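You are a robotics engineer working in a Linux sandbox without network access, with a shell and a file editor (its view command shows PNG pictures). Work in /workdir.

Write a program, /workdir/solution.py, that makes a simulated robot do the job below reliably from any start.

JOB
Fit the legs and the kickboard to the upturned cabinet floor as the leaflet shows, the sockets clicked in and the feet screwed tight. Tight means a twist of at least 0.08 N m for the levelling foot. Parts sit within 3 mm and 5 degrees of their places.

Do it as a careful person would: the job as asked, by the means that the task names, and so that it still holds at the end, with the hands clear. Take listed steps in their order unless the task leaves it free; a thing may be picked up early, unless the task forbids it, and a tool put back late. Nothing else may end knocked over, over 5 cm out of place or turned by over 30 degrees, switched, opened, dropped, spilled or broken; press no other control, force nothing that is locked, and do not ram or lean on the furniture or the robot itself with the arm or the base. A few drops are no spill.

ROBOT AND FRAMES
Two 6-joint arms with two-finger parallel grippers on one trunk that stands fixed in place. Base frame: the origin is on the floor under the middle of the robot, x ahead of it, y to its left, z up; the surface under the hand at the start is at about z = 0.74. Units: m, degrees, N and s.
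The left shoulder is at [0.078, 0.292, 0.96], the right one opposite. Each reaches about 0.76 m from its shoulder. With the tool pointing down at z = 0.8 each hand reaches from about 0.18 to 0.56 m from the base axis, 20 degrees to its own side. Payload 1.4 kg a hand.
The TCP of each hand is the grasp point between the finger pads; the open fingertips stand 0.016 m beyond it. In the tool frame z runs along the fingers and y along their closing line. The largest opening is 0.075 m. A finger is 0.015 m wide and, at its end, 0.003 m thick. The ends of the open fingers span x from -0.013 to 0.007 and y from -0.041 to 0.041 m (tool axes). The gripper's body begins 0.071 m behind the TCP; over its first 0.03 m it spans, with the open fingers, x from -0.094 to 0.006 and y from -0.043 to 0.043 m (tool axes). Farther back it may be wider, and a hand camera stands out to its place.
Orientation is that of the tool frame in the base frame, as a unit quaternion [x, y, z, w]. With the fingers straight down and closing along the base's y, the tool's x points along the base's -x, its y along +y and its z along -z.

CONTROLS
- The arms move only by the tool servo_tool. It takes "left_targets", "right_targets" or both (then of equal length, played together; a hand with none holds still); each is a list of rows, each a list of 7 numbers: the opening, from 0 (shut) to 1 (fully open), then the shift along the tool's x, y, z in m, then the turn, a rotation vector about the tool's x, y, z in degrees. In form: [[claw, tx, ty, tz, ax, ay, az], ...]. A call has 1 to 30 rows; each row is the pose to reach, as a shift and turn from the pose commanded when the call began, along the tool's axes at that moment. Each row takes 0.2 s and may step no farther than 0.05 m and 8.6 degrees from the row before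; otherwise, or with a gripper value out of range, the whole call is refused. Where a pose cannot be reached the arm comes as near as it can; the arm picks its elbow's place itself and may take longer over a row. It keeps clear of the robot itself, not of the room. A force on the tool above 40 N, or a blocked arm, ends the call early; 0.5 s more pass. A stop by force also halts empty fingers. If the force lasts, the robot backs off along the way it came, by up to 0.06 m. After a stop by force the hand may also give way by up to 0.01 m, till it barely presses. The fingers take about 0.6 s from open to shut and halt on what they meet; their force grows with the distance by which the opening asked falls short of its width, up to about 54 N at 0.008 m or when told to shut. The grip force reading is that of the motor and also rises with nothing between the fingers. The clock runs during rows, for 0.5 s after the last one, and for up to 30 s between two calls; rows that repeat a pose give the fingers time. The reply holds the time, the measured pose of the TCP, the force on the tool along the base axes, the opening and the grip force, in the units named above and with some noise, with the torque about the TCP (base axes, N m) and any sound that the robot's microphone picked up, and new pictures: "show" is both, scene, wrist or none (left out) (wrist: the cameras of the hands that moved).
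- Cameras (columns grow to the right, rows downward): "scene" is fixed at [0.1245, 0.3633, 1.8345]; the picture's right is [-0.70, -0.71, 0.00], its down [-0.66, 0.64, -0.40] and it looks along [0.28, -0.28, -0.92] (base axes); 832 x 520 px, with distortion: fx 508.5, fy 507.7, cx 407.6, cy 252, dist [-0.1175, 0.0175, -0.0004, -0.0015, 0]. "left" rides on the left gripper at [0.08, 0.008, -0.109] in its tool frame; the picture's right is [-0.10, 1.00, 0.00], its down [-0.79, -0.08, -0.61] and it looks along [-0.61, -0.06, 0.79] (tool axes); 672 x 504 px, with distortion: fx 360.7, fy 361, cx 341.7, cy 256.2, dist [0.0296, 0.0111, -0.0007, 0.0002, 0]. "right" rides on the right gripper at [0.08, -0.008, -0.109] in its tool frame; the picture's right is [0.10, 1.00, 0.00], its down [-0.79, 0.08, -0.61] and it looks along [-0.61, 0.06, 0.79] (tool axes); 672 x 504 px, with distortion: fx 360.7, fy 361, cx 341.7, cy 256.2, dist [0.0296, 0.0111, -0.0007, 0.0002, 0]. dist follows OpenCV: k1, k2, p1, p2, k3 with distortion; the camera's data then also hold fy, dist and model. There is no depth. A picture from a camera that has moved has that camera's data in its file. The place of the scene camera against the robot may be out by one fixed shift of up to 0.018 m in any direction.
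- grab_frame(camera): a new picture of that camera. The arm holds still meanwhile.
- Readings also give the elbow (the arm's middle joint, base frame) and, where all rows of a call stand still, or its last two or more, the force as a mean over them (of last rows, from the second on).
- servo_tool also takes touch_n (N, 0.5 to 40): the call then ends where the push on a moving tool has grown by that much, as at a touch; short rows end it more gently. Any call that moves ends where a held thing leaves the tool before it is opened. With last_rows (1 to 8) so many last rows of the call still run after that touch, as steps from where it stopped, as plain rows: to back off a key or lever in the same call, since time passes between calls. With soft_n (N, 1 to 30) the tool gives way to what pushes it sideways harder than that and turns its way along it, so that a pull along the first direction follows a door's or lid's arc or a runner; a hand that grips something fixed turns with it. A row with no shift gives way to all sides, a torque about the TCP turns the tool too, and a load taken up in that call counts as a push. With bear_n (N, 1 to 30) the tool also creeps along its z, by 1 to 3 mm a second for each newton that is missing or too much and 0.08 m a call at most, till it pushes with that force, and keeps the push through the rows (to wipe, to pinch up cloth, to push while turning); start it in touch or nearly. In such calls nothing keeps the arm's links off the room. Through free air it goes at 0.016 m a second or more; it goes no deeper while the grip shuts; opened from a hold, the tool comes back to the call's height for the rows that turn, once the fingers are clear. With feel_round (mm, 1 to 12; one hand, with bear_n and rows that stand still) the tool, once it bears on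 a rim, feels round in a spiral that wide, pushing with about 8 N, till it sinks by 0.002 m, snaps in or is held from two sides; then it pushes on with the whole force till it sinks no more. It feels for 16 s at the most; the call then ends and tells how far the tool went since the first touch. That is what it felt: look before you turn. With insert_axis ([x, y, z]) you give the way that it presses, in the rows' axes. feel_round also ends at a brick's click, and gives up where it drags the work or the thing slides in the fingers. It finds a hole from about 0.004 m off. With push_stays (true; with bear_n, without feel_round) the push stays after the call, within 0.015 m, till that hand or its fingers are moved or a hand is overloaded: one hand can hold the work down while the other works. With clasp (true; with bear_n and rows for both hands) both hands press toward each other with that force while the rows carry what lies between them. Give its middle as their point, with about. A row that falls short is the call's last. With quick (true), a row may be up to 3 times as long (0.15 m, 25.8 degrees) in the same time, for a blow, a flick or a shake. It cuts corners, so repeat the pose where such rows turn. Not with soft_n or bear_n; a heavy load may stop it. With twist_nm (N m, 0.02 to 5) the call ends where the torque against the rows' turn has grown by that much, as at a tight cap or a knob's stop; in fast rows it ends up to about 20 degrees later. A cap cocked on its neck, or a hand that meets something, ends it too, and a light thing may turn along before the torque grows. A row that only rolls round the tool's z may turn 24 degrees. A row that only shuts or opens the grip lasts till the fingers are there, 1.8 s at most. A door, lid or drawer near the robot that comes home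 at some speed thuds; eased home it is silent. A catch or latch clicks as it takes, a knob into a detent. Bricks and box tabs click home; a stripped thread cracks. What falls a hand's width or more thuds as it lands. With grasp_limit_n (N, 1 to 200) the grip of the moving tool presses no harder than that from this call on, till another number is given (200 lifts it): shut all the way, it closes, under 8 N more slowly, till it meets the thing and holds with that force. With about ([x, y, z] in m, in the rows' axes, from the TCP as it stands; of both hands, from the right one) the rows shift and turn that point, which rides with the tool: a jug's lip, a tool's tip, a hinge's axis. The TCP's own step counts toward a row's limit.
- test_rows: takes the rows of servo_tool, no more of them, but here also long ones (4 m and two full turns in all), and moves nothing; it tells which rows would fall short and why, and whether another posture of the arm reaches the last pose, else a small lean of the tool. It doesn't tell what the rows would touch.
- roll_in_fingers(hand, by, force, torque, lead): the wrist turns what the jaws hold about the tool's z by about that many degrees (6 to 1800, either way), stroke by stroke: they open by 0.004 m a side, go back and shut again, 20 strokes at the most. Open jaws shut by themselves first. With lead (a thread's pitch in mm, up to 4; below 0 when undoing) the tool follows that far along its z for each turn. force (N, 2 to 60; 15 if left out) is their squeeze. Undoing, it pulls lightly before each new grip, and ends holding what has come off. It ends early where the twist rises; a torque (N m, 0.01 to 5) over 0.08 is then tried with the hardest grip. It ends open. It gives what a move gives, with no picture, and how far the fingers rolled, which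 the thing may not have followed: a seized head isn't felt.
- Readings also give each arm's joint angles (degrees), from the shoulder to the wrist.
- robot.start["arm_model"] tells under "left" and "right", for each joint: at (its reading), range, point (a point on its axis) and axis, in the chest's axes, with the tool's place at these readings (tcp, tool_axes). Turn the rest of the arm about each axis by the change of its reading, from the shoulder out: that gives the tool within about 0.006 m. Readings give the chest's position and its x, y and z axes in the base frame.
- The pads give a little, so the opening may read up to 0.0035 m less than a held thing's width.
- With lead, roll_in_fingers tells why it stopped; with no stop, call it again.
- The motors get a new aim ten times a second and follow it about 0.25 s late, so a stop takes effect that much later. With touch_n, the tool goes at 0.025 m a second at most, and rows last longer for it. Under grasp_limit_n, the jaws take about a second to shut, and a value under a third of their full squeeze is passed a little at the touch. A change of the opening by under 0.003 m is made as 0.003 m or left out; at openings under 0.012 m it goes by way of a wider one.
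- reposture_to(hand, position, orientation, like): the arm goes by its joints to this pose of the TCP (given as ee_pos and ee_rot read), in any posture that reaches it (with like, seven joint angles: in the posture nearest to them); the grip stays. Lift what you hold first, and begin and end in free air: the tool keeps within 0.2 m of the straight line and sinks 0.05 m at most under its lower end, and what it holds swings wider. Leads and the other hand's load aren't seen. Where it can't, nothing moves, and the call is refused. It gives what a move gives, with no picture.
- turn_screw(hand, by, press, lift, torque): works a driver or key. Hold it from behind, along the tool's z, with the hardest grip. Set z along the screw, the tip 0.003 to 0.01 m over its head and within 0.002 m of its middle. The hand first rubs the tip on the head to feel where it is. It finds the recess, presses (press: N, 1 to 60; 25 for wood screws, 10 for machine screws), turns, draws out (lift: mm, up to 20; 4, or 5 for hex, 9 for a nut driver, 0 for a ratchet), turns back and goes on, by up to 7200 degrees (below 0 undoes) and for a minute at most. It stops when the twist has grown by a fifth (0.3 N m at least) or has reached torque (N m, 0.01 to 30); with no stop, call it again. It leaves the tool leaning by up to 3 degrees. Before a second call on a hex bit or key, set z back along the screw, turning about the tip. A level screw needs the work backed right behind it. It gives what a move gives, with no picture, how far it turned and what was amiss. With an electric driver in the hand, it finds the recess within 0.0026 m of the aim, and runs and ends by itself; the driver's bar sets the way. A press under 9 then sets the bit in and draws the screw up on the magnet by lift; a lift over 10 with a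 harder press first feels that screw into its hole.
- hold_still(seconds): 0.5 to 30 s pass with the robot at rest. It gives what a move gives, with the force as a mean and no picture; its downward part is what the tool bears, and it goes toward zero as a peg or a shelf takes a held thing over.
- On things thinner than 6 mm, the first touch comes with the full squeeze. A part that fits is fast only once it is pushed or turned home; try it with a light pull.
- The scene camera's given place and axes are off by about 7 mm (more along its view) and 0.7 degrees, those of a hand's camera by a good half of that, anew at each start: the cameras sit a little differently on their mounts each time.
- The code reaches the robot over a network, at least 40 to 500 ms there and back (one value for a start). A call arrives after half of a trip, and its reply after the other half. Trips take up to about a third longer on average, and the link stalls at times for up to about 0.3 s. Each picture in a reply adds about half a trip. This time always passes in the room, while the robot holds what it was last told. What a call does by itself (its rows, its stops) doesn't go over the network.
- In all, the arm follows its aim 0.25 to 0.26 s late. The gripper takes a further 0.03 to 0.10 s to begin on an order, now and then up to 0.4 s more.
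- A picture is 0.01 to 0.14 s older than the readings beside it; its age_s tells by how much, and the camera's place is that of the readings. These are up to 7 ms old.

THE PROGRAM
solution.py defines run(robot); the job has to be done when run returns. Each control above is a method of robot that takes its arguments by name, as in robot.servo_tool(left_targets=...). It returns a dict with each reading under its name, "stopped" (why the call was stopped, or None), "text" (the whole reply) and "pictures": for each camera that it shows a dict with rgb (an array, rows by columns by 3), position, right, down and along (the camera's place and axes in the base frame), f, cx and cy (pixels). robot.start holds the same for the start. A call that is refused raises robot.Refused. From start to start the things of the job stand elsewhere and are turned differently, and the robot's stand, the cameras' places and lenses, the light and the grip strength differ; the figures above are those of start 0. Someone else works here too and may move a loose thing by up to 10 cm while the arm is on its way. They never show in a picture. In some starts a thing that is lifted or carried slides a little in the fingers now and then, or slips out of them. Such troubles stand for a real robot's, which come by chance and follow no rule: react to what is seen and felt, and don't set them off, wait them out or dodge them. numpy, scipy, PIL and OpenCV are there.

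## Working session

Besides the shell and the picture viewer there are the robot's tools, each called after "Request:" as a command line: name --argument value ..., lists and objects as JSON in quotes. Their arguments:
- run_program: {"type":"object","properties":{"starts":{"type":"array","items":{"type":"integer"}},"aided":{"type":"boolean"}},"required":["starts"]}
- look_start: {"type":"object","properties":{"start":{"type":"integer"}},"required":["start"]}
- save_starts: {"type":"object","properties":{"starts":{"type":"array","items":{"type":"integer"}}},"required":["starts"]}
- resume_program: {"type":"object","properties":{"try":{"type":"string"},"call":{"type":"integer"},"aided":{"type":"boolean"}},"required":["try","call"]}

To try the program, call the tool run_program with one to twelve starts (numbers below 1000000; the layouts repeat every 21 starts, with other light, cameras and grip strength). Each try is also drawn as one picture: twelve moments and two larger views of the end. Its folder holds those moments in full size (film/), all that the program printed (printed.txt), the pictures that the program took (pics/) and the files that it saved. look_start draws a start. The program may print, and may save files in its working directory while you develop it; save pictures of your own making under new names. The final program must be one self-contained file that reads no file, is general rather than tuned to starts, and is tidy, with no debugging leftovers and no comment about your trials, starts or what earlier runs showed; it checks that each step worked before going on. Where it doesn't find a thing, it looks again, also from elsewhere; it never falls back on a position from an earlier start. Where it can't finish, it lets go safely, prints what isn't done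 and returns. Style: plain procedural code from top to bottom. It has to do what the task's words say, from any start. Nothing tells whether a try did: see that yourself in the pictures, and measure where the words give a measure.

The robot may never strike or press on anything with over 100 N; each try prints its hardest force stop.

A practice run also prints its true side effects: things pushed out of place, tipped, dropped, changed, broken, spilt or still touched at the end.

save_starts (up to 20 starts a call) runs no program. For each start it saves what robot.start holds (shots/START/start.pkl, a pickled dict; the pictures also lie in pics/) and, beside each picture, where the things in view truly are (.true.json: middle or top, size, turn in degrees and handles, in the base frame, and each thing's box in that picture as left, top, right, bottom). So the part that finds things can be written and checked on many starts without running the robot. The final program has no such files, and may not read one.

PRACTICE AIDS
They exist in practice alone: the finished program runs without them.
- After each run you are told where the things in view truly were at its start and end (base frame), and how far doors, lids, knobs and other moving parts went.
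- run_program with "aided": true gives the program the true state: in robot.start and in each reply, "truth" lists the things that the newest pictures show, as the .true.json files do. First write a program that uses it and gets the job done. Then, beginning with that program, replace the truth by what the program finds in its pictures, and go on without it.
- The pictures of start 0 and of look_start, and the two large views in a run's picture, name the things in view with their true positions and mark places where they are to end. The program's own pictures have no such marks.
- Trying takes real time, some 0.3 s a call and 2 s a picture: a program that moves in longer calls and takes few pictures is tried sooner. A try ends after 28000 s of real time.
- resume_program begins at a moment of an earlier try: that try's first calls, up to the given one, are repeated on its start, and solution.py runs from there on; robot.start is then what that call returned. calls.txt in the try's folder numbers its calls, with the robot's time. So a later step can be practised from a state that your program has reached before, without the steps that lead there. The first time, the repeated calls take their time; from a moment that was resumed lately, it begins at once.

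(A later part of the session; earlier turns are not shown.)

```bash
cd /workdir; cat src/p55_survey.py
```

```text
# ---------------------------------------------------------------- finding the things on the table

def level_grid(low, high, step):
    """Points on the table between two corners, in rows along y."""
    xs, ys = (np.arange(a, b, step) for a, b in zip(low, high))
    return np.stack(np.meshgrid(xs, ys, [TABLE], indexing="ij"), -1)[:, :, 0]


AREA = np.array([(0.15, -0.62), (0.95, 0.72)])
CELL = 0.005
PLACES = level_grid(*AREA, CELL)
LEVELS = (np.arange(28) + 0.7) * CELL
COUNTS = {"socket": 4, "leg": 4, "clip": 2, "foot": 4, "board": 1}
# The ways in which a thing may lie: tilt, and the range and step of its headings.
RESTS = {"socket": [(0, 90, 15), (180, 90, 15), (105, 360, 20)],
         "leg": [(0, 1, 1), (90, 360, 15)],
         "foot": [(0, 1, 1), (180, 1, 1), (50, 360, 20), (68, 360, 20), (85, 360, 20)],
         "clip": [(0, 360, 15)], "board": [(0, 180, 3)], "block": [(0, 90, 3)],
         "leaflet": [(0, 180, 2)]}


def survey_postures(hand, count, earlier):
    """Postures whose pictures show the hand's side of the table from sides not yet seen."""
    cells = level_grid(*AREA, 0.04).reshape(-1, 3) + 0.03 * UP
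    cells = cells[(SIDE[hand] * cells[:, 1] > -0.03) & (cells[:, 0] < 0.79 + 0.07 * SIDE[hand])]
    aims = cells[WORLD["random"].integers(len(cells), size=5000)]
    postures = high_and_clear(hand, lookouts(hand, aims, (0.28, 0.5), len(aims)), 0.935)
    cameras = np.array([*(tool_at(hand, postures) @ ARMS[hand]["seat"]),
                        *(view["pose"] for view in earlier)])
    local = apply(inverse(cameras), cells)
    x, y = np.moveaxis(local[..., :2] / np.maximum(local[..., 2:], 0.01), -1, 0)
    rays = cells - cameras[:, None, :3, 3]
    worth = ((np.abs(x) < 0.8) & (y > -0.6) & (y < np.where(np.abs(x) > 0.5, 0.05, -0.13))
             ) * np.minimum(0.4 / np.linalg.norm(rays, axis=-1), 1) ** 2
    rays, chosen = unit(rays), []
    for thing in things_of("board", "leaflet") + [TRUNK] * bool(earlier):
        for back in np.arange(0, 0.25, 0.015):
            worth *= distance_to(thing, cells - back * rays) > 0
    taken = list(range(len(postures), len(cameras)))
    while len(chosen) < count:
        if not taken:
            chosen.append(np.argmax(worth[:len(postures)].sum(1)))
        k = taken.pop() if taken else chosen[-1]
        worth = worth * (1 - np.sqrt(worth[k] / (worth.max(0) + 1e-9))
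                         * np.clip(0.9 - np.linalg.norm(rays - rays[k], axis=-1), 0.45, 1))
    return list(postures[chosen])


def survey_tour(hand, count, earlier):
    todo, views = survey_postures(hand, count, earlier), []
    while todo:
        near = int(np.argmin([np.abs(q - posture(hand)).sum() for q in todo]))
        views.append(hand_view(hand, travel(hand, todo.pop(near), claw=1.0, rest=2, show="wrist")))
    return views


def colour_maps(view, things):
    """Where a view shows each colour, and how far it sees there before a known thing; half size."""
    red, green, blue = cv2.split(cv2.GaussianBlur(colours_of(view), (0, 0), 1.0)[::2, ::2] + 0.02)
    rays = to_rays(view, 2 * np.indices(red.shape)[::-1].reshape(2, -1).T) @ view["pose"][:3, :3]
    material, depth, _ = (a.reshape(red.shape) for a in cast(view, things + view["own"], rays[:, :2]))
    level = (red + green + blue) / 3
    dark, cool, verdant = level < 0.36, red < 1.18 * blue, green > 1.06 * red
    masks = {GREEN: verdant & ~dark, WOOD: red > 1.16 * green,
             WHITE: (red < 1.25 * blue) & ~verdant & (material != WHITE),
             BLACK: dark | cool & ~verdant & ((level < 0.55) | (material != WHITE))}
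    maps = {colour: np.where(ndimage.maximum_filter(mask, 2), 1, np.where(dark, 0, -1))
            for colour, mask in masks.items()}
    return maps, np.where(ndimage.maximum_filter(material == HAND, 9),
                          ndimage.minimum_filter(depth, 9), ndimage.minimum_filter(depth, 3))


def volumes(views, things, colours):
    """Per colour and cell over the table, how well the views agree that the cell is of it."""
    points = (PLACES[:, :, None] + LEVELS[:, None] * UP).reshape(-1, 3).astype(np.float32)
    hits, misses = np.zeros((2, len(colours), len(points)), np.float32)
    for view in views:
        maps, depth = colour_maps(view, things)
        back = inverse(view["pose"]).astype(np.float32)
        x, y, z = back[:3, :3] @ points.T + back[:3, 3:]
        seen = np.nonzero((np.abs(x) < z) & (np.abs(y) < 0.75 * z))[0]
        pixels = to_pixels(view, np.c_[x[seen], y[seen]] / z[seen, None])
        inside = inside_picture(view, pixels, 2)
        seen, (column, row) = seen[inside], np.rint(pixels[inside] / 2).astype(int).T
        weight = np.minimum(0.45 / z[seen], 1) ** 2 * (z[seen] < depth[row, column])
        for k, colour in enumerate(colours):
            value = maps[colour][row, column]
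            hits[k, seen] += weight * (value > 0)
            misses[k, seen] += weight * (value < 0)
    agreement = np.exp(-misses / (0.6 + 0.12 * hits)) * (hits + 0.2) / (hits + 0.6)
    return agreement.reshape(len(colours), *PLACES.shape[:2], len(LEVELS))


def corners(kind):
    return np.vstack([piece["points"] for piece in SHAPES[kind]])


def resting(kind, turn):
    """The pose in which a thing, turned so, just touches the level plane z = 0."""
    return frame(turn, -(corners(kind) @ turn.T)[:, 2].min() * UP)


def template(kind, pose, levels):
    """Weights on cells: for those inside the thing, against those just outside of it."""
    points = apply(pose, corners(kind))
    half = int(np.abs(points[:, :2]).max() / CELL) + 4
    across = np.arange(-half, half + 1) * CELL
    cells = np.stack(np.meshgrid(across, across, levels[levels < points[:, 2].max() + 0.016],
                                 indexing="ij"), -1)
    local = apply(inverse(pose), cells.reshape(-1, 3))
    gap = np.min([(local @ piece["planes"][:, :3].T + piece["planes"][:, 3]).max(1)
                  for piece in SHAPES[kind]], 0).reshape(cells.shape[:3])
    inside, shell = gap < 0.0005, (gap > 0.005) & (gap < 0.014)
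    return (inside / inside.sum() - shell / shell.sum()).astype(np.float32)


def ground_at(points):
    """The height of what a part would stand on: table, cabinet floor, block or a hole in it."""
    ground = np.full(points.shape[:-1], TABLE)
    for thing in things_of("floor", "block"):
        local = np.abs(apply(inverse(thing["pose"]), points)[..., :2])
        if thing["kind"] == "floor":
            ground[(local < (0.17, 0.12)).all(-1)] = FLOOR_TOP
        else:
            ground[(local < 0.078).all(-1)] = TABLE + 0.041
            ground[np.linalg.norm(local - 0.04, axis=-1) < 0.008] = TABLE + 0.012
    return ground


def match(volume, kind, rest, levels=slice(None)):
    """For each place on the table, the best score of a way to lie, and the pose that has it."""
    tilt, period, step = rest
    poses = np.array([resting(kind, rot_z(yaw * DEG) @ rot_x(tilt * DEG))
                      for yaw in range(0, period, step)])
    ground = ground_at(PLACES) - TABLE
    raises = np.rint(ground / CELL).astype(int)
    scores = np.zeros((len(poses), *ground.shape))
    for pose, score in zip(poses, scores):
        weights = np.moveaxis(template(kind, pose, LEVELS[levels]), 2, 0)
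        for raised in np.unique(raises):
            slabs = np.moveaxis(volume[:, :, raised:][:, :, levels], 2, 0)
            score += (raises == raised) * sum(
                cv2.filter2D(slab, -1, weight, borderType=cv2.BORDER_REPLICATE)
                for slab, weight in zip(slabs, weights))
    return scores.max(0), shifted(poses[scores.argmax(0)], PLACES + ground[..., None] * UP)


def peak(scores):
    return np.unravel_index(scores.argmax(), scores.shape)


def surroundings(thing):
    """The things that show round a thing; one of its kind in about its place is the thing itself."""
    middle = middle_of(thing)
    return [t for t in drawn(thing)
            if t["kind"] != thing["kind"] or np.linalg.norm(middle_of(t) - middle) > 0.02]


def fit_turned(views, thing, slack, reaches):
    """Fit a thing's edges; a leg's spigot and a foot's flats hardly show how they are turned."""
    others = surroundings(thing)
    fit = fit_edges(views, [thing], others, slack, reaches)
    turns = {"leg": (-30, 30), "foot": (-10, 10)}.get(thing["kind"], ()) if fit["share"] > 0.5 else ()
    return max([fit] + [fit_edges(views, [dict(thing, pose=fit["pose"] @ frame(rot_z(turn * DEG)))],
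                                  others, slack, (4, 3, reaches[-1])) for turn in turns],
               key=lambda fit: fit["share"])


def slack_of(thing):
    """How far a thing at rest may be from where it is thought to be."""
    if thing["kind"] == "board":
        return spread(10, 4)
    if abs(thing["pose"][2, 2]) < np.cos(10 * DEG):
        return spread(10, 12)
    return np.array([0.01, 0.01, 0.001, 0.004, 0.004, 0.2])


def confirm(views, thing, slack=None):
    """Fit a thing in the views that show it best, and tell the share and count of agreeing edges."""
    others, slack = surroundings(thing), slack_of(thing) if slack is None else slack
    counts = np.array([len(visible_edges(view, [thing], others, 4, 6.0)[0]) for view in views])
    views = [views[k] for k in np.argsort(-counts)[:5] if counts[k] > max(0.4 * counts.max(), 4)]
    placed = dict(thing, pose=fit_turned(views, thing, slack, (12, 8, 5, 3))["pose"])
    fits = [fit_edges([view], [placed], others, slack / 3, (4, 2), spacing=2.0) for view in views]
    dbg("confirm", thing["kind"], (middle_of(placed) / MM).round(), tilt_of(placed["pose"]) / DEG, np.mean([f["share"] for f in fits] or [0.0]))  #D
    return dict(placed, share=np.mean([fit["share"] for fit in fits] or [0.0]),
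                count=sum(fit["count"] for fit in fits), edges=sum(fit["edges"] for fit in fits))


def find_fixture(views, volume, kind, levels):
    """Add the block or the board, from the best places of its colour."""
    scores, poses = match(volume, kind, RESTS[kind][0], levels)
    for _ in range(8):
        pose = poses[peak(scores)]
        thing = max((confirm(views, {"kind": kind, "pose": pose @ frame(rot_z(turn))})
                     for turn in (0, np.pi)), key=lambda thing: thing["count"] * thing["share"])
        if thing["share"] > 0.58:
            WORLD["things"].append(thing)
            return
        scores[np.linalg.norm(PLACES - pose[:3, 3], axis=-1) < 0.02] = 0


def overlaps(thing, depth):
    points = np.vstack([apply(thing["pose"], SKINS[thing["kind"]]), middle_of(thing)])
    return any(distance_to(other, points).min() < -depth for other in obstacles(thing)
               if other["kind"] in COUNTS or other["kind"] == "stand")


def best_part(views, guesses, least):
    found = [confirm(views, thing) for thing in guesses if not overlaps(thing, 0.008)]
    return max((thing for thing in found if thing["share"] > least and not overlaps(thing, 0.005)),
               key=lambda thing: thing["share"], default=None)


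def swung(thing, angle):
    """The thing turned about the vertical through its middle."""
    middle = middle_of(thing)
    return dict(thing, pose=frame(rot_z(angle), middle) @ shifted(thing["pose"], -middle))


def find_parts(views, volume):
    """Add the loose parts, the clearest first; at each place all likely ways to lie compete."""
    maps = []
    for kind in ("socket", "leg", "clip", "foot"):
        for rest in RESTS[kind] * (len(things_of(kind)) < COUNTS[kind]):
            scores, poses = match(volume, kind, rest)
            maps.append((kind, rest[0], scores, poses, middle_of({"kind": kind, "pose": poses})))
    for thing in things_of(*COUNTS):
        for _, _, scores, _, middles in maps:
            scores[distance_to(thing, middles) < 0.004] = 0
    for _ in range(45):
        maps = [m for m in maps if len(things_of(m[0])) < COUNTS[m[0]] and m[2].max() > 0.28]
        if not maps:
            break
        most, middle = max(((m[2].max(), m[4][peak(m[2])]) for m in maps), key=lambda pair: pair[0])
        upright, fallen = [], []
        for kind, tilt, scores, poses, middles in maps:
            apart = np.linalg.norm((middles - middle)[..., :2], axis=-1)
            place = peak(scores * (apart < 0.02))
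            if scores[place] > 0.65 * most:
                (fallen if tilt else upright).append({"kind": kind, "pose": poses[place]})
            scores[apart < 0.012] = 0
        dbg("part", (middle / MM).round(), most)  #D
        turned = [swung(thing, turn * DEG) for thing in fallen for turn in range(45, 360, 45)
                  if tilt_of(thing["pose"]) < 3 and most > 0.45]
        thing = (best_part(views, upright, 0.78 - 0.25 * most) or best_part(views, fallen, 0.75)
                 or best_part(views, turned, 0.68))
        if thing:
            WORLD["things"].append(thing)
            for _, _, scores, _, middles in maps:
                scores[distance_to(thing, middles) < 0.012] = 0


def things_of(*kinds):
    return [t for t in WORLD["things"] if t["kind"] in kinds]


def middle_of(thing):
    points = corners(thing["kind"])
    return apply(thing["pose"], (0, 0, (points[:, 2].min() + points[:, 2].max()) / 2))


def check_things(views):
    """Forget the parts that aren't where they were; the one at hand has to show that it is."""
    for thing in things_of(*COUNTS):
        found = confirm(views, thing)
        unseen = found["edges"] < 60 and thing is not WORLD["plan"].get("thing")
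        if found["share"] < (0.3 if "seat" in thing else 0.6) and not unseen:
            WORLD["things"] = obstacles(thing)
        elif "seat" not in thing and found["share"] >= 0.6:
            thing["pose"] = found["pose"]


def check_seat(views):
    """Look whether the part at hand has ended on its seat, fitted or not."""
    thing, seat = WORLD["plan"].get("thing"), WORLD["plan"].get("seat")
    if seat is None or "seat" in thing:
        return
    kind, floor = thing["kind"], WORLD["floor"]["pose"]
    home = floor @ home_of(kind, seat, yaw_of(inverse(floor) @ thing["pose"]))
    everything, WORLD["things"] = WORLD["things"], obstacles(thing)
    found = max((confirm(views, {"kind": kind, "pose": over(home, height)}, spread(4, 3))
                 for height in np.arange(0, FITS[kind][1] + 0.005, 0.009)), key=lambda t: t["share"])
    if found["share"] < 0.66:
        WORLD["things"] = everything
        return
    pose = seated_pose(kind, seat, inverse(floor) @ found["pose"])
    WORLD["things"].append(found if pose is None else dict(found, pose=pose, seat=seat))


def find_things(views):
    """Find what is missing."""
    if not (things_of("block") and things_of("board")):
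        green, wood = volumes(views, drawn(), (GREEN, WOOD))
        if not things_of("block"):
            find_fixture(views, wood, "block", slice(5, 12, 2))
        if not things_of("board"):
            find_fixture(views, green, "board", slice(1, None, 4))
    if things_of("board") and not things_of("stand"):
        WORLD["things"].append({"kind": "stand",
                                "pose": standing(things_of("board")[0]["pose"], TABLE)})
    if not things_of("leaflet"):
        white, = volumes(views, drawn(), (WHITE,))
        scores, poses = match(white, "leaflet", RESTS["leaflet"][0], slice(0, 3))
        dbg("leaflet", scores.max(), poses[peak(scores)][:2, 3], yaw_of(poses[peak(scores)]) / DEG)  #D
        if scores.max() > 0.2:
            WORLD["things"].append({"kind": "leaflet", "pose": poses[peak(scores)]})
    if missing_parts():
        find_parts(views, volumes(views, drawn(), (BLACK,))[0])


def missing_parts():
    return [kind for kind, count in COUNTS.items() if len(things_of(kind)) < count]


def refind_floor(views):
    """Follow the floor if it has been moved."""
    fits = [fit for fit in map(sight_floor, views[::2]) if fit]
    if fits:
        pose = standing(max(fits, key=lambda fit: fit["count"] * fit["share"])["pose"], FLOOR_TOP)
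        if np.abs(step_between(WORLD["floor"]["pose"], pose) / spread(4, 1)).max() > 1:
            move_floor(pose)


def survey():
    """Look over the table, and again from other places while something is missing."""
    views, WORLD["views"] = [place_view(view) for view in WORLD["views"]], []
    for tours, count in enumerate((10, 6, 6)):
        for hand in HANDS[::-1]:
            park(other_hand(hand))
            views += survey_tour(hand, count, views if tours else [])
        dbg_views(views)  #D
        if not tours and WORLD["ground"] is not None:
            refind_floor(views)
            check_seat(views)
            check_things(views)
        find_things(views)
        dbg_world()  #D
        if not missing_parts():
            break
    if WORLD["ground"] is None:
        points = np.vstack([apply(t["pose"], corners(t["kind"])) for t in WORLD["things"]])
        WORLD["ground"] = ConvexHull(points[:, :2]).equations
    WORLD["known"] = True
```

```bash
cd /workdir; cat src/p60_planning.py
```

```text
# ---------------------------------------------------------------- planning moves

PAD = np.array([-0.002, 0.0, 0.008])
SIGHT_LINE = np.linspace((0.08, 0.0, -0.13), PAD, 12)
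# Per part: its width in the fingers, how low on it their tips may go, the least height of the
# pads' middle, how much higher the very tips still hold it, and the grip force.
HOLDS = {"socket": (0.046, 0.0185, 0.027, 0.008, 200), "leg": (0.032, 0.05, 0.06, 0.023, 200),
         "clip": (0.042, 0.003, 0.008, 0.003, 22), "foot": (0.053, 0.042, 0.052, 0.009, 200),
         "board": (0.016, 0.093, 0.1, 0.0, 200)}
# Per part: its height over the floor when it is home, how far above that it enters, and how
# far off it may be there.
FITS = {"socket": (-0.010, 0.010, 0.0013), "leg": (0.0057, 0.0223, 0.002),
        "clip": (0.028, 0.073, 0.0013), "foot": (0.0703, 0.030, 0.002),
        "board": (0.0, 0.032, 0.002)}
# Per part: in how many turns it fits, the most that the hand may slant while fitting it, and the
# most strain.
LIMITS = {"socket": (4, 29, 0.2), "leg": (4, 41, 0.34), "clip": (1, 41, 0.34),
          "foot": (12, 41, 0.34), "board": (1, 91, 0.9)}
SIDE_REST = {"socket": 105 * DEG, "leg": 90 * DEG, "foot": 88 * DEG}


def open_width(kind):
    return float(np.clip(HOLDS[kind][0] + 0.02, 0.045, WIDEST))


def grip_choices(kind):
    """Rows of yaw, pitch, shift (mm), whether only the tips hold, and what the choice costs."""
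    if kind == "board":
        return [(yaw, pitch, shift, 0, (shift / 240) ** 2) for yaw, pitch, shift in
                product((0, 180), range(-90, 91, 3), range(-150, 151, 10))]
    yaws = [yaw for yaw in np.arange(0, 360, 7.5) if kind != "clip" or abs(yaw % 180 - 90) < 38]
    pitches = range(-40, 61, 4) if kind == "clip" else range(-135, 136, 5)
    rows = [(yaw, pitch, 0, 0, 0.0) for yaw, pitch in product(yaws, pitches)]
    for shift, cost, least in ((0, 0.06, 0), (8, 0.09, 0), (15, 0.14, 0), (-6, 0.2, 50), (-10, 0.3, 55)):
        rows += [(yaw, pitch, shift, 1, cost) for yaw, pitch in product(yaws, range(least, 76, 3))]
    return rows


def grips_of(kind):
    """Tool poses, in a part's frame, that hold it, and their costs."""
    width, low, middle, spare, _ = HOLDS[kind]
    yaw, pitch, shift, shallow, cost = np.array(grip_choices(kind), float).T
    turns = hand_turn(yaw * DEG, pitch * DEG)
    depth = -(turns @ (np.array([(-0.010, 0, 0.016), (0.007, 0, 0.016)]) - PAD).T)[:, 2].min(1)
    pads = np.c_[MM * shift * np.cos(yaw * DEG), MM * shift * np.sin(yaw * DEG),
                 np.maximum(low + depth, middle) + shallow * spare]
    grips = frame(turns, pads) @ frame(place=-PAD)
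    balls = hand_balls(width + 0.004)
    gap = distance_to({"kind": kind, "pose": np.eye(4)}, apply(grips, balls[:, :3])) - balls[:, 3]
    good = (gap.min(1) > 0) & (gap[:, -len(BODY_BALLS):].min(1) > 0.003)
    return grips[good], cost[good]


GRIPS = {kind: grips_of(kind) for kind in HOLDS}


def home_of(kind, seat, turn=0.0):
    """A part's fitted pose in the floor's frame."""
    place = np.array([0, 0.0985, 0]) if kind == "board" else SEATS[seat]
    return frame(rot_z(turn), place + FITS[kind][0] * UP)


def backed_off(tools, distance):
    """Tool poses drawn back, halfway between straight up and along the fingers."""
    return shifted(tools, distance * unit(UP - tools[..., :3, 2]))


def is_tippy(thing):
    return thing["kind"] in ("leg", "foot", "board", "leaflet") and "seat" not in thing


def strain(hand, tools, opening, things, rise=0.035, slack=0.0, most=np.inf):
    """What it costs the hand to work at each tool pose and over it; infinite where it can't.

    most limits the cost of the posture itself. With a slack of 1, the margins that a plan keeps
    may be used up.
    """
    shape, tools = tools.shape[:-2], tools.reshape(-1, 4, 4)
    things = [dict(thing, tippy=is_tippy(thing)) for thing in things]
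    cost = np.full(len(tools), np.inf)
    keep = np.nonzero(leeway(joints_for(hand, tools)) > (1.5 - 3.5 * slack) * DEG)[0]
    q, above = joints_for(hand, tools[keep]), joints_for(hand, shifted(tools[keep], rise * UP))
    pads, wrist = apply(tools[keep], PAD), chain(hand, q)[1][:, 3:5, :2]
    total = (np.linalg.norm(wrist - pads[:, None, :2], axis=-1).sum(1) + 0.02 * np.abs(q[:, 5])
             + 0.03 * np.maximum(1 - leeway(q) / (10 * DEG), 0)
             + 0.5 * np.maximum(48 * DEG - np.minimum(q, above)[:, 2], 0))
    gap = np.where((leeway(above) > -(1 + 3.5 * slack) * DEG) & (total < most), 1.0, -1.0)
    backed = joints_for(hand, backed_off(tools[keep], 0.025))
    for postures in (q, backed, above, backed - RUN_UP):
        clear = np.nonzero(gap > -0.003 * slack)[0]
        for part in np.array_split(clear, len(clear) // 4000 + 1) if len(clear) else []:
            outer, own = clearance(hand, postures[part], opening, things)
            gap[part] = np.min([gap[part], outer, own / 1.7], 0)
    for board in (thing for thing in things if thing["kind"] == "board"):
        total += 0.3 * (distance_to(board, apply(tools[keep], SIGHT_LINE)).min(-1) < 0.003)
    for failed in WORLD["failed"]:
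        total += 0.08 * ((np.linalg.norm(pads - failed[:3, 3], axis=1) < 0.07)
                         & ((tools[keep, :3, :3] * failed[:3, :3]).sum((1, 2)) > 2.9))
    total += 0.45 * np.maximum(1 - gap / 0.008, 0) ** 2
    cost[keep] = np.where(gap > -0.003 * slack, total, np.inf)
    return cost.reshape(shape)


def turns_of(kind):
    return np.arange(LIMITS[kind][0]) * 2 * np.pi / LIMITS[kind][0]


def seat_costs(hand, thing, seat, grips, slack=0.0):
    """Per turn of the part and grip, the cost of fitting it at a seat."""
    kind = thing["kind"]
    things = [t for t in obstacles(thing) if t.get("seat") != seat or kind in ("leg", "board")]
    upright = grips[:, 2, 2] < -np.cos((LIMITS[kind][1] + 8 * slack) * DEG)
    costs = np.full((LIMITS[kind][0], len(grips)), np.inf)
    tools = (WORLD["floor"]["pose"] @ home_of(kind, seat, turns_of(kind)))[:, None] @ grips[upright]
    costs[:, upright] = strain(hand, tools, open_width(kind), things, FITS[kind][1] + 0.012, slack,
                               LIMITS[kind][2] + 0.25 * slack)
    return costs


def pick_costs(hand, thing, poses, grips, slack=0.0):
    """Per pose of a part and grip, the cost of taking it up or putting it down there."""
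    tools = poses[..., None, :, :] @ grips
    slant = np.abs(tools[..., 2, 1])
    level = slant < np.sin(np.where(poses[..., None, 2, 2] < 0.96, 36, 8 + 12 * slack) * DEG)
    costs = np.full(level.shape, np.inf)
    costs[level] = 0.4 * strain(hand, tools[level], open_width(thing["kind"]), obstacles(thing),
                                slack=slack)
    return costs + 0.4 * slant


def takings(thing):
    """The poses in which a part can be taken.

    The board's top may be drawn near in its stand. Where that isn't enough the fingers lean more,
    and the board swings into line with them as it comes out.
    """
    pose = thing["pose"]
    if not any(distance_to(stand, pose[:3, 3]) < 0 for stand in things_of("stand")):
        return pose[None]
    side, low, high = np.sign(pose[0, 1]), frame(place=0.012 * UP), frame(place=0.1 * UP)
    leans = np.clip(6 * DEG - side * np.arcsin(pose[2, 1]), 0, 7 * DEG) * np.array([0, 0.5, 1])
    poses = pose @ low @ frame(rot_x(side * leans)) @ inverse(low)
    swung_out = poses[-1] @ high @ frame(rot_x(side * np.array([12, 18]) * DEG)) @ inverse(high)
    return np.concatenate([poses, swung_out]) if WORLD["slack"] else poses


def is_askew(thing, poses):
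    """Whether the fingers meet a part askew if they take it as in these poses."""
    return poses[..., :3, 2] @ thing["pose"][:3, 2] < np.cos(10 * DEG)


def taking_costs(hand, thing, grips):
    """Per way of taking a part and grip, the cost; fingers that are askew have to take its middle."""
    poses = takings(thing)
    costs = pick_costs(hand, thing, poses, grips, WORLD["slack"])
    costs[is_askew(thing, poses)[:, None] & (np.abs(apply(grips, PAD)[:, 0]) > 0.021)] = np.inf
    return costs


def picks_of(thing):
    """Per hand and grip, the cost of taking a part from where it is."""
    grips, costs = GRIPS[thing["kind"]]
    return {hand: taking_costs(hand, thing, grips).min(0) + costs for hand in HANDS}


def fits_of(thing, seat):
    """Per hand and grip, the cost of fitting a part at a seat."""
    grips, costs = GRIPS[thing["kind"]]
    firm = costs < 0.1
    fits = {hand: np.full(len(grips), np.inf) for hand in HANDS}
    for hand in HANDS:
        fits[hand][firm] = (seat_costs(hand, thing, seat, grips[firm], WORLD["slack"] / 2).min(0)
                            + 7 * costs[firm])
    return fits


def is_fallen(thing):
    return tilt_of(thing["pose"]) > 20 * DEG


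def board_rests(board):
    """Poses in which the board can stand free on the table, the roomiest first."""
    poses = frame(rot_z(np.arange(0, 360, 15) * DEG)[:, None], level_grid(*AREA, 0.04).reshape(-1, 3))
    poses = poses.reshape(-1, 4, 4)
    ends = apply(poses, [(-0.17, 0, 0), (0.17, 0, 0)])[..., :2]
    poses = poses[(ends @ WORLD["ground"][:, :2].T + WORLD["ground"][:, 2]).max((1, 2)) < 0.01]
    spine = apply(poses, box(np.linspace(-0.17, 0.17, 12), [0], (0.01, 0.06)))
    gap = np.min([distance_to(t, spine).min(1) - 0.02 * (t["kind"] in COUNTS)
                  for t in obstacles(board) + [TRUNK]], 0)
    order = np.argsort(-np.minimum(gap, 0.08) + WORLD["random"].uniform(0, 0.02, len(gap)))
    return poses[order[gap[order] > 0.025][:500]]


def rest_poses(thing):
    """Poses in which a part can be put down: the small ones on the cabinet floor's free middle."""
    kind, pose = thing["kind"], thing["pose"]
    if kind == "board":
        return board_rests(thing)
    spots = apply(WORLD["floor"]["pose"], box((-0.035, 0.035), (-0.075, -0.025, 0.025, 0.075), [0]))
    for other in obstacles(thing, WORLD["floor"]):
        spots = spots[distance_to(other, spots + 0.02 * UP) > 0.045]
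    tilts = [np.eye(3)]
    if is_fallen(thing) and kind in SIDE_REST:
        tilts.append(rot_x(SIDE_REST[kind]) @ rot_z(np.arctan2(pose[2, 0], pose[2, 1])))
    poses = np.array([resting(kind, rot_z(yaw * DEG) @ tilt)
                      for tilt in tilts for yaw in range(0, 360, 15)])
    poses = shifted(poses, -middle_of({"kind": kind, "pose": poses}) * (1, 1, 0))
    return shifted(poses, spots[:, None]).reshape(-1, 4, 4)


def some_of(costs, count):
    """Indices of some cheap choices, not all alike."""
    order = np.argsort(costs + WORLD["random"].uniform(0, 0.06, len(costs)))[:count]
    return order[np.isfinite(costs[order])]


def staged_plan(thing, picks, fits):
    """The first move of the cheapest way to a seat that puts the part down on the way."""
    poses, (grips, costs) = rest_poses(thing), GRIPS[thing["kind"]]
    level = (np.abs((thing["pose"] @ grips)[:, 2, 1]) < np.sin(4 * DEG)) & (costs == 0)
    chosen = {hand: np.unique(np.concatenate([some_of(picks[hand], 60), some_of(fits[hand], 90),
                                              np.nonzero(level & is_fallen(thing))[0]]))
              for hand in HANDS}
    rests = {hand: pick_costs(hand, thing, poses, grips[chosen[hand]], WORLD["slack"] / 2)
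             for hand in HANDS}
    to_go = np.full(len(poses), np.inf)
    for _ in range(3):
        onward = {hand: np.minimum(fits[hand][chosen[hand]], 0.3 + (rests[hand] + to_go[:, None])
                                   .min(0, initial=np.inf)) + costs[chosen[hand]] for hand in HANDS}
        to_go = np.min([(rests[hand] + onward[hand]).min(1, initial=np.inf) for hand in HANDS], 0)
    plan, least = None, np.inf
    for hand in HANDS:
        total = picks[hand][chosen[hand]] + rests[hand] + to_go[:, None]
        if total.min(initial=np.inf) < least:
            least, (pose, grip) = total.min(), peak(-total)
            plan = {"hand": hand, "thing": thing, "seat": None, "pose": poses[pose],
                    "grip": grips[chosen[hand][grip]]}
    return plan


def plan_move(things, seats):
    """The next move: share the parts out to the seats, and serve the farthest seat first."""
    picks = [picks_of(thing) for thing in things]
    fits = [fits_of(things[0], seat) for seat in seats]
    direct = np.array([[[pick[hand] + fit[hand] for hand in HANDS] for fit in fits] for pick in picks])
    staged = np.array([[0.7 + min(min(pick[hand].min() for hand in HANDS), 5)] for pick in picks])
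    table = np.minimum(direct.min((2, 3)), staged)
    ahead = apply(WORLD["floor"]["pose"], SEATS[seats])[:, 0]
    for i, j in sorted(zip(*linear_sum_assignment(table)), key=lambda pair: -ahead[pair[1]]):
        plan = staged_plan(things[i], picks[i], fits[j]) if staged[i, 0] <= table[i, j] < 5 else None
        if plan:
            return plan
        if np.isfinite(direct[i, j].min()):
            side, grip = peak(-direct[i, j])
            return {"hand": HANDS[side], "thing": things[i], "seat": seats[j],
                    "grip": GRIPS[things[i]["kind"]][0][grip]}
    return None


def loose_parts(*but):
    return [t for t in obstacles(*but) if t["kind"] in COUNTS and "seat" not in t]


def aside_plan(thing):
    """A move that puts a part out of the way."""
    return staged_plan(thing, picks_of(thing), fits_of(thing, 2))


def clearing_plan(things, seats):
    """A move that takes away what keeps the hands from these parts."""
    everything = WORLD["things"]
    middles = np.array([middle_of(thing) for thing in things])
    for blocker in sorted(loose_parts(*things), key=lambda t: distance_to(t, middles).min())[:4]:
        WORLD["things"] = obstacles(blocker)
        freed = plan_move(things, seats)
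        WORLD["things"] = everything
        plan = freed and aside_plan(blocker)
        if plan:
            return plan
    return None


def next_move(kind, seats):
    """The next move toward fitting parts of a kind; a part that lies on a seat goes first."""
    homes = WORLD["floor"]["pose"] @ np.array([home_of(kind, seat) for seat in seats])
    points = apply(np.vstack([homes, over(homes, FITS[kind][1])]), SKINS[kind])
    blockers = [t for t in loose_parts() if distance_to(t, points).min() < 0.004]
    things = blockers[:1] or [t for t in loose_parts() if t["kind"] == kind]
    if not things:
        raise RuntimeError("a %s isn't to be found" % kind)
    for WORLD["slack"] in (0.0, 0.5, 1.0):
        if things[0]["kind"] == kind:
            plan = plan_move(things, seats) or clearing_plan(things, seats)
        else:
            plan = aside_plan(things[0])
        if plan:
            return plan
    raise RuntimeError("no hand can take a %s to its place" % kind)
```

```bash
cd /workdir; cat src/p65_handling.py
```

```text
# ---------------------------------------------------------------- taking parts up and putting them down

NARROW = (5, 4, 3, 2)
SURE = {"socket": 0.82, "leg": 0.82, "clip": 0.72, "foot": 0.72}


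def better(*fits):
    return max(fits, key=lambda fit: fit["share"])


def measure(view, thing, slack, reaches=(22, 11, 5, 3, 2)):
    """Fit a thing in a view. A wide search may catch on other edges, so a narrow one competes."""
    fit = fit_turned([view], thing, slack, reaches)
    if fit["share"] < 0.88:
        fit = better(fit, fit_turned([view], thing, slack, NARROW))
    dbg_fit("m", [view], [thing], surroundings(thing), fit)  #D
    return fit


def standing(pose, height):
    return frame(rot_z(yaw_of(pose)), (*pose[:2, 3], height))


def sight_part(view, thing):
    """Where a view has a part that is at rest; one that hardly shows is taken to be as it was."""
    fit = measure(view, thing, slack_of(thing) * (2, 2, 2, 1, 1, 1))
    if fit["edges"] < 25:
        return thing["pose"]
    if fit["share"] < 0.52:
        raise RuntimeError("a %s isn't where it was" % thing["kind"])
    return fit["pose"]


def holds(hand, kind):
    allowed = {"foot": 0.008, "board": 0.011}.get(kind, 0.005)
    return abs(ARMS[hand]["opening"] + 0.001 - HOLDS[kind][0]) < allowed


def grasp(hand, kind, force):
    relax(hand, claw=0.0, rest=5, grasp_limit_n=force)
    dbg_arm("shut", hand)  #D
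    if not holds(hand, kind):
        set_claw(hand, open_width(kind))
        raise RuntimeError("the fingers missed the %s" % kind)


def follow_up(planned, seen, kind):
    """The planned pose of a part, put where it is seen; a round one keeps its turn."""
    if kind in ("clip", "board"):
        return seen
    axis = np.cross(planned[:3, 2], seen[:3, 2])
    return frame(turn_of(axis) @ planned[:3, :3], seen[:3, 3])


def look_before(hand, thing, tool):
    """Go toward a part and look at it. Returns its pose as the camera has it."""
    kind = thing["kind"]
    if kind == "board":
        top = apply(thing["pose"], box((-0.15, 0.15), [0], [0.115]))
        q = best_lookout(hand, [[thing]], top)
    else:
        q = joints_for(hand, backed_off(tool, 0.05))
        q = q if leeway(q) > -2 * DEG else joints_for(hand, drawn_up(hand, tool, 0.04))
    reply = travel(hand, q, claw=open_width(kind) / WIDEST, rest=2, show="wrist")
    view = hand_view(hand, reply)
    return sight_board(view, thing["pose"], False) if kind == "board" else sight_part(view, thing)


def look_again(hand, reply, thing):
    """The pose of a part between the fingers, if the camera shows it well; else as it was."""
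    if thing["kind"] == "board":
        return thing["pose"]
    fit = measure(hand_view(hand, reply), thing, slack_of(thing) / 2, (10, 5, 3, 2))
    return fit["pose"] if fit["share"] > 0.75 and fit["count"] > 30 else thing["pose"]


def reach_round(hand, thing, planned, grip):
    """Line the open fingers up just over a part, and bring them down beside it."""
    kind = thing["kind"]
    tool = follow_up(planned, thing["pose"], kind) @ grip
    balls, backs = hand_balls(0.0), np.arange(0.012, 0.055, 0.004)[:, None]
    gap = distance_to(thing, apply(backed_off(tool, backs), balls[:, :3])) - balls[:, 3]
    back = backs[(gap[:-1].min(1) < 0.003).sum()]
    for allowed in (0.002, 0.003, 0.004):
        reply = run_in(hand, joints_for(hand, backed_off(tool, back)), show="wrist")
        thing["pose"] = look_again(hand, reply, thing)
        tool = follow_up(planned, thing["pose"], kind) @ grip
        dbg_arm("poised %.0f" % (back[0] / MM), hand, backed_off(tool, back))  #D
        if abs((inverse(backed_off(tool, back)) @ tool_now(hand))[1, 3]) < allowed:
            break
    for allowed in (0.003, 0.004, 0.005):
        reply = unhindered(hand, glide(hand, tool, 0.12, rest=2, show="wrist"))
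        thing["pose"] = look_again(hand, reply, thing)
        tool = follow_up(planned, thing["pose"], kind) @ grip
        dbg_arm("at grasp", hand, tool)  #D
        if np.linalg.norm((inverse(tool) @ tool_now(hand))[:3, 3] * (1, 0.6, 1)) < allowed:
            break


def pick(plan):
    """Take a part up, looking at it on the way down. Tells whether it was where the plan had it."""
    hand, thing, grip = plan["hand"], plan["thing"], plan["grip"]
    kind, planned = thing["kind"], thing["pose"]
    taken = takings(thing)[taking_costs(hand, thing, grip[None])[:, 0].argmin()]
    askew = is_askew(thing, taken)
    park(other_hand(hand))
    seen = look_before(hand, thing, taken @ grip)
    thing["pose"] = frame(seen[:3, :3], (*seen[:2, 3], planned[2, 3]))
    change = step_between(planned, thing["pose"])
    turned = abs(wrap(change[5], 2 * np.pi / LIMITS[kind][0])) > 12 * DEG
    if np.linalg.norm(change[:3]) > 0.007 or tilt_of(inverse(planned) @ seen) > 7 * DEG or (
            turned and kind != "foot" and not is_fallen(thing)):
        return False
    if kind == "board":
        seen = shifted(taken, change[:3])
        travel(hand, joints_for(hand, backed_off(seen @ grip, 0.04)))
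    sighted = dict(thing, pose=seen)
    reach_round(hand, sighted, planned, grip)
    grasp(hand, kind, 12 if askew else HOLDS[kind][4])
    held = inverse(tool_now(hand)) @ sighted["pose"]
    held[1, 3] -= apply(held, apply(grip, PAD))[1]
    ARMS[hand]["held"] = {"thing": thing, "grip": held}
    lift_clear(hand)
    if askew:
        set_claw(hand, 0.0, 6, grasp_limit_n=HOLDS[kind][4])
    return True


def drawn_up(hand, tool, rise):
    """A tool pose drawn up, or back where the arm doesn't reach so far."""
    poses = (shifted(tool, rise * UP), backed_off(tool, rise), shifted(tool, -rise * tool[:3, 2]),
             shifted(tool, rise / 2 * UP))
    return next((pose for pose in poses if leeway(joints_for(hand, pose)) > -3 * DEG), tool)


def raised(hand, rise):
    return drawn_up(hand, tool_now(hand), rise)


def lift_clear(hand):
    """Raise the held part until it is out of whatever it stood in or on."""
    skin = apply(part_now(hand), SKINS[ARMS[hand]["held"]["thing"]["kind"]])
    rises = np.arange(0.035, 0.1, 0.005)
    spare = np.min([distance_to(t, skin + rises[:, None, None] * UP).min(1) for t in obstacles()], 0)
    unhindered(hand, glide(hand, raised(hand, rises[np.argmax(spare > 0.012)]), 0.2))


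def part_now(hand):
    return tool_now(hand) @ ARMS[hand]["held"]["grip"]


def tool_for(hand, part):
    return part @ inverse(ARMS[hand]["held"]["grip"])


def over(pose, height):
    return shifted(pose, np.multiply.outer(height, UP))


def height_over(hand, pose):
    return part_now(hand)[2, 3] - pose[2, 3]


def measure_grip(view, search=True):
    """Find how the part sits in the fingers; it may have slid or swung. Tells if it was found."""
    held = ARMS[view["hand"]]["held"]
    kind, fits = held["thing"]["kind"], []
    slides = np.arange(0, 0.043 if kind == "leg" else 0.015, 0.007)
    for swing, slide in product((0, 10, -10, 20, -20), slides) if search else [(0, 0)]:
        pose = view["tool"] @ frame(rot_y(swing * DEG)) @ held["grip"]
        thing = {"kind": kind, "pose": shifted(pose, -slide * UP)}
        fits.append(measure(view, thing, np.r_[0.004, 0.004, 0.004, 0.04, 0.04, 0.05]))
        if fits[-1]["share"] > SURE[kind]:
            break
    fit = better(*fits)
    found = fit["share"] > SURE[kind] - 0.2 * search
    if found:
        held["grip"] = inverse(view["tool"]) @ fit["pose"]
    return found


def showing_place(hand, part):
    """A posture near to that pose of the held part, where its outline shows best."""
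    held = ARMS[hand]["held"]
    shifts = np.vstack([prism(circle(0.06, 10), 0, 0.015), prism(circle(0.03, 5), 0.02, 0.05)])
    postures = joints_for(hand, tool_for(hand, shifted(part, shifts)))
    scores = np.minimum(room(hand, postures) - 0.012, np.minimum(leeway(postures) + 2 * DEG, 0))
    for k in np.nonzero(scores == 0)[0]:
        view = view_from(hand, postures[k])
        thing = {"kind": held["thing"]["kind"], "pose": view["tool"] @ held["grip"]}
        channels = visible_edges(view, [thing], drawn(), 10)[2]
        scores[k] = (1 / (channels ** 2).sum(1)).sum() * (1 - 4 * shifts[k, 2])
    return postures[scores.argmax()]


def show_part(hand, near):
    """Measure the held part near a pose."""
    kind = ARMS[hand]["held"]["thing"]["kind"]
    view = hand_view(hand, travel(hand, showing_place(hand, near), rest=2, show="wrist"))
    if not holds(hand, kind) or not measure_grip(view):
        raise RuntimeError("the %s isn't in the fingers as it was" % kind)


def lower(hand, pose, height, force, side=0.0, step=0.002, **options):
    """Take the held part down to a height over a pose, with a push of that force."""
    kind, start = ARMS[hand]["held"]["thing"]["kind"], height_over(hand, pose)
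    heights = np.linspace(start, height, int(abs(start - height) / step) + 3)[1:]
    postures = joints_for(hand, tool_for(hand, over(pose, heights)))
    load = jacobian(hand, postures[-1], pose[:3, 3])[:3].T @ (side - force * UP)
    reply = follow(hand, postures, load=load, rest=2, **options)
    dbg_part("lower %.0f %s" % (height / MM, force), hand, pose)  #D
    if not holds(hand, kind):
        raise RuntimeError("the %s has left the fingers" % kind)
    return reply


def let_go(hand):
    """Open without strain on the part, and draw the hand up. Returns the view from there."""
    thing = ARMS[hand]["held"]["thing"]
    thing["pose"], ARMS[hand]["held"] = part_now(hand), None
    relax(hand)
    goal = raised(hand, 0.045)
    set_claw(hand, open_width(thing["kind"]))
    dbg_arm("open", hand)  #D
    return hand_view(hand, unhindered(hand, glide(hand, goal, rest=2, show="wrist")))


def best_rest(hand, wanted=None):
    """The wanted pose for putting the held part down, unless another suits the grip far better."""
    held = ARMS[hand]["held"]
    poses = rest_poses(dict(held["thing"], pose=part_now(hand)))
    poses = poses if wanted is None else np.concatenate([wanted[None], poses])
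    costs = pick_costs(hand, held["thing"], poses, inverse(held["grip"])[None], 1.0)[:, 0]
    if wanted is not None:
        costs += 0.3 * np.linalg.norm(poses - wanted, axis=(1, 2)) ** 0.5
    if not np.isfinite(costs.min(initial=np.inf)):
        raise RuntimeError("there is no place to put the %s down" % held["thing"]["kind"])
    return poses[costs.argmin()]


def put_down(hand, wanted=None):
    """Set the held part down, to take it anew."""
    thing = ARMS[hand]["held"]["thing"]
    pose = best_rest(hand, wanted)
    if thing["kind"] == "board":
        show_board(hand, over(pose, 0.05), [])
    else:
        show_part(hand, over(pose, 0.04))
    pose = best_rest(hand, pose)
    travel(hand, joints_for(hand, tool_for(hand, over(pose, 0.025))), 0.6)
    run_in(hand, joints_for(hand, tool_for(hand, over(pose, 0.006))))
    for height in (-0.001, -0.003, -0.005):
        if height > -0.004 or height_over(hand, pose) > 0.001:
            lower(hand, pose, height, 0)
    view = let_go(hand)
    thing["pose"] = frame(pose[:3, :3], (*thing["pose"][:2, 3], pose[2, 3]))
    if thing["kind"] == "board":
        seen = sight_board(hand_view(other_hand(hand)), thing["pose"], False)
    else:
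        seen = sight_part(view, thing)
    thing["pose"] = frame(seen[:3, :3], (*seen[:2, 3], pose[2, 3]))
```

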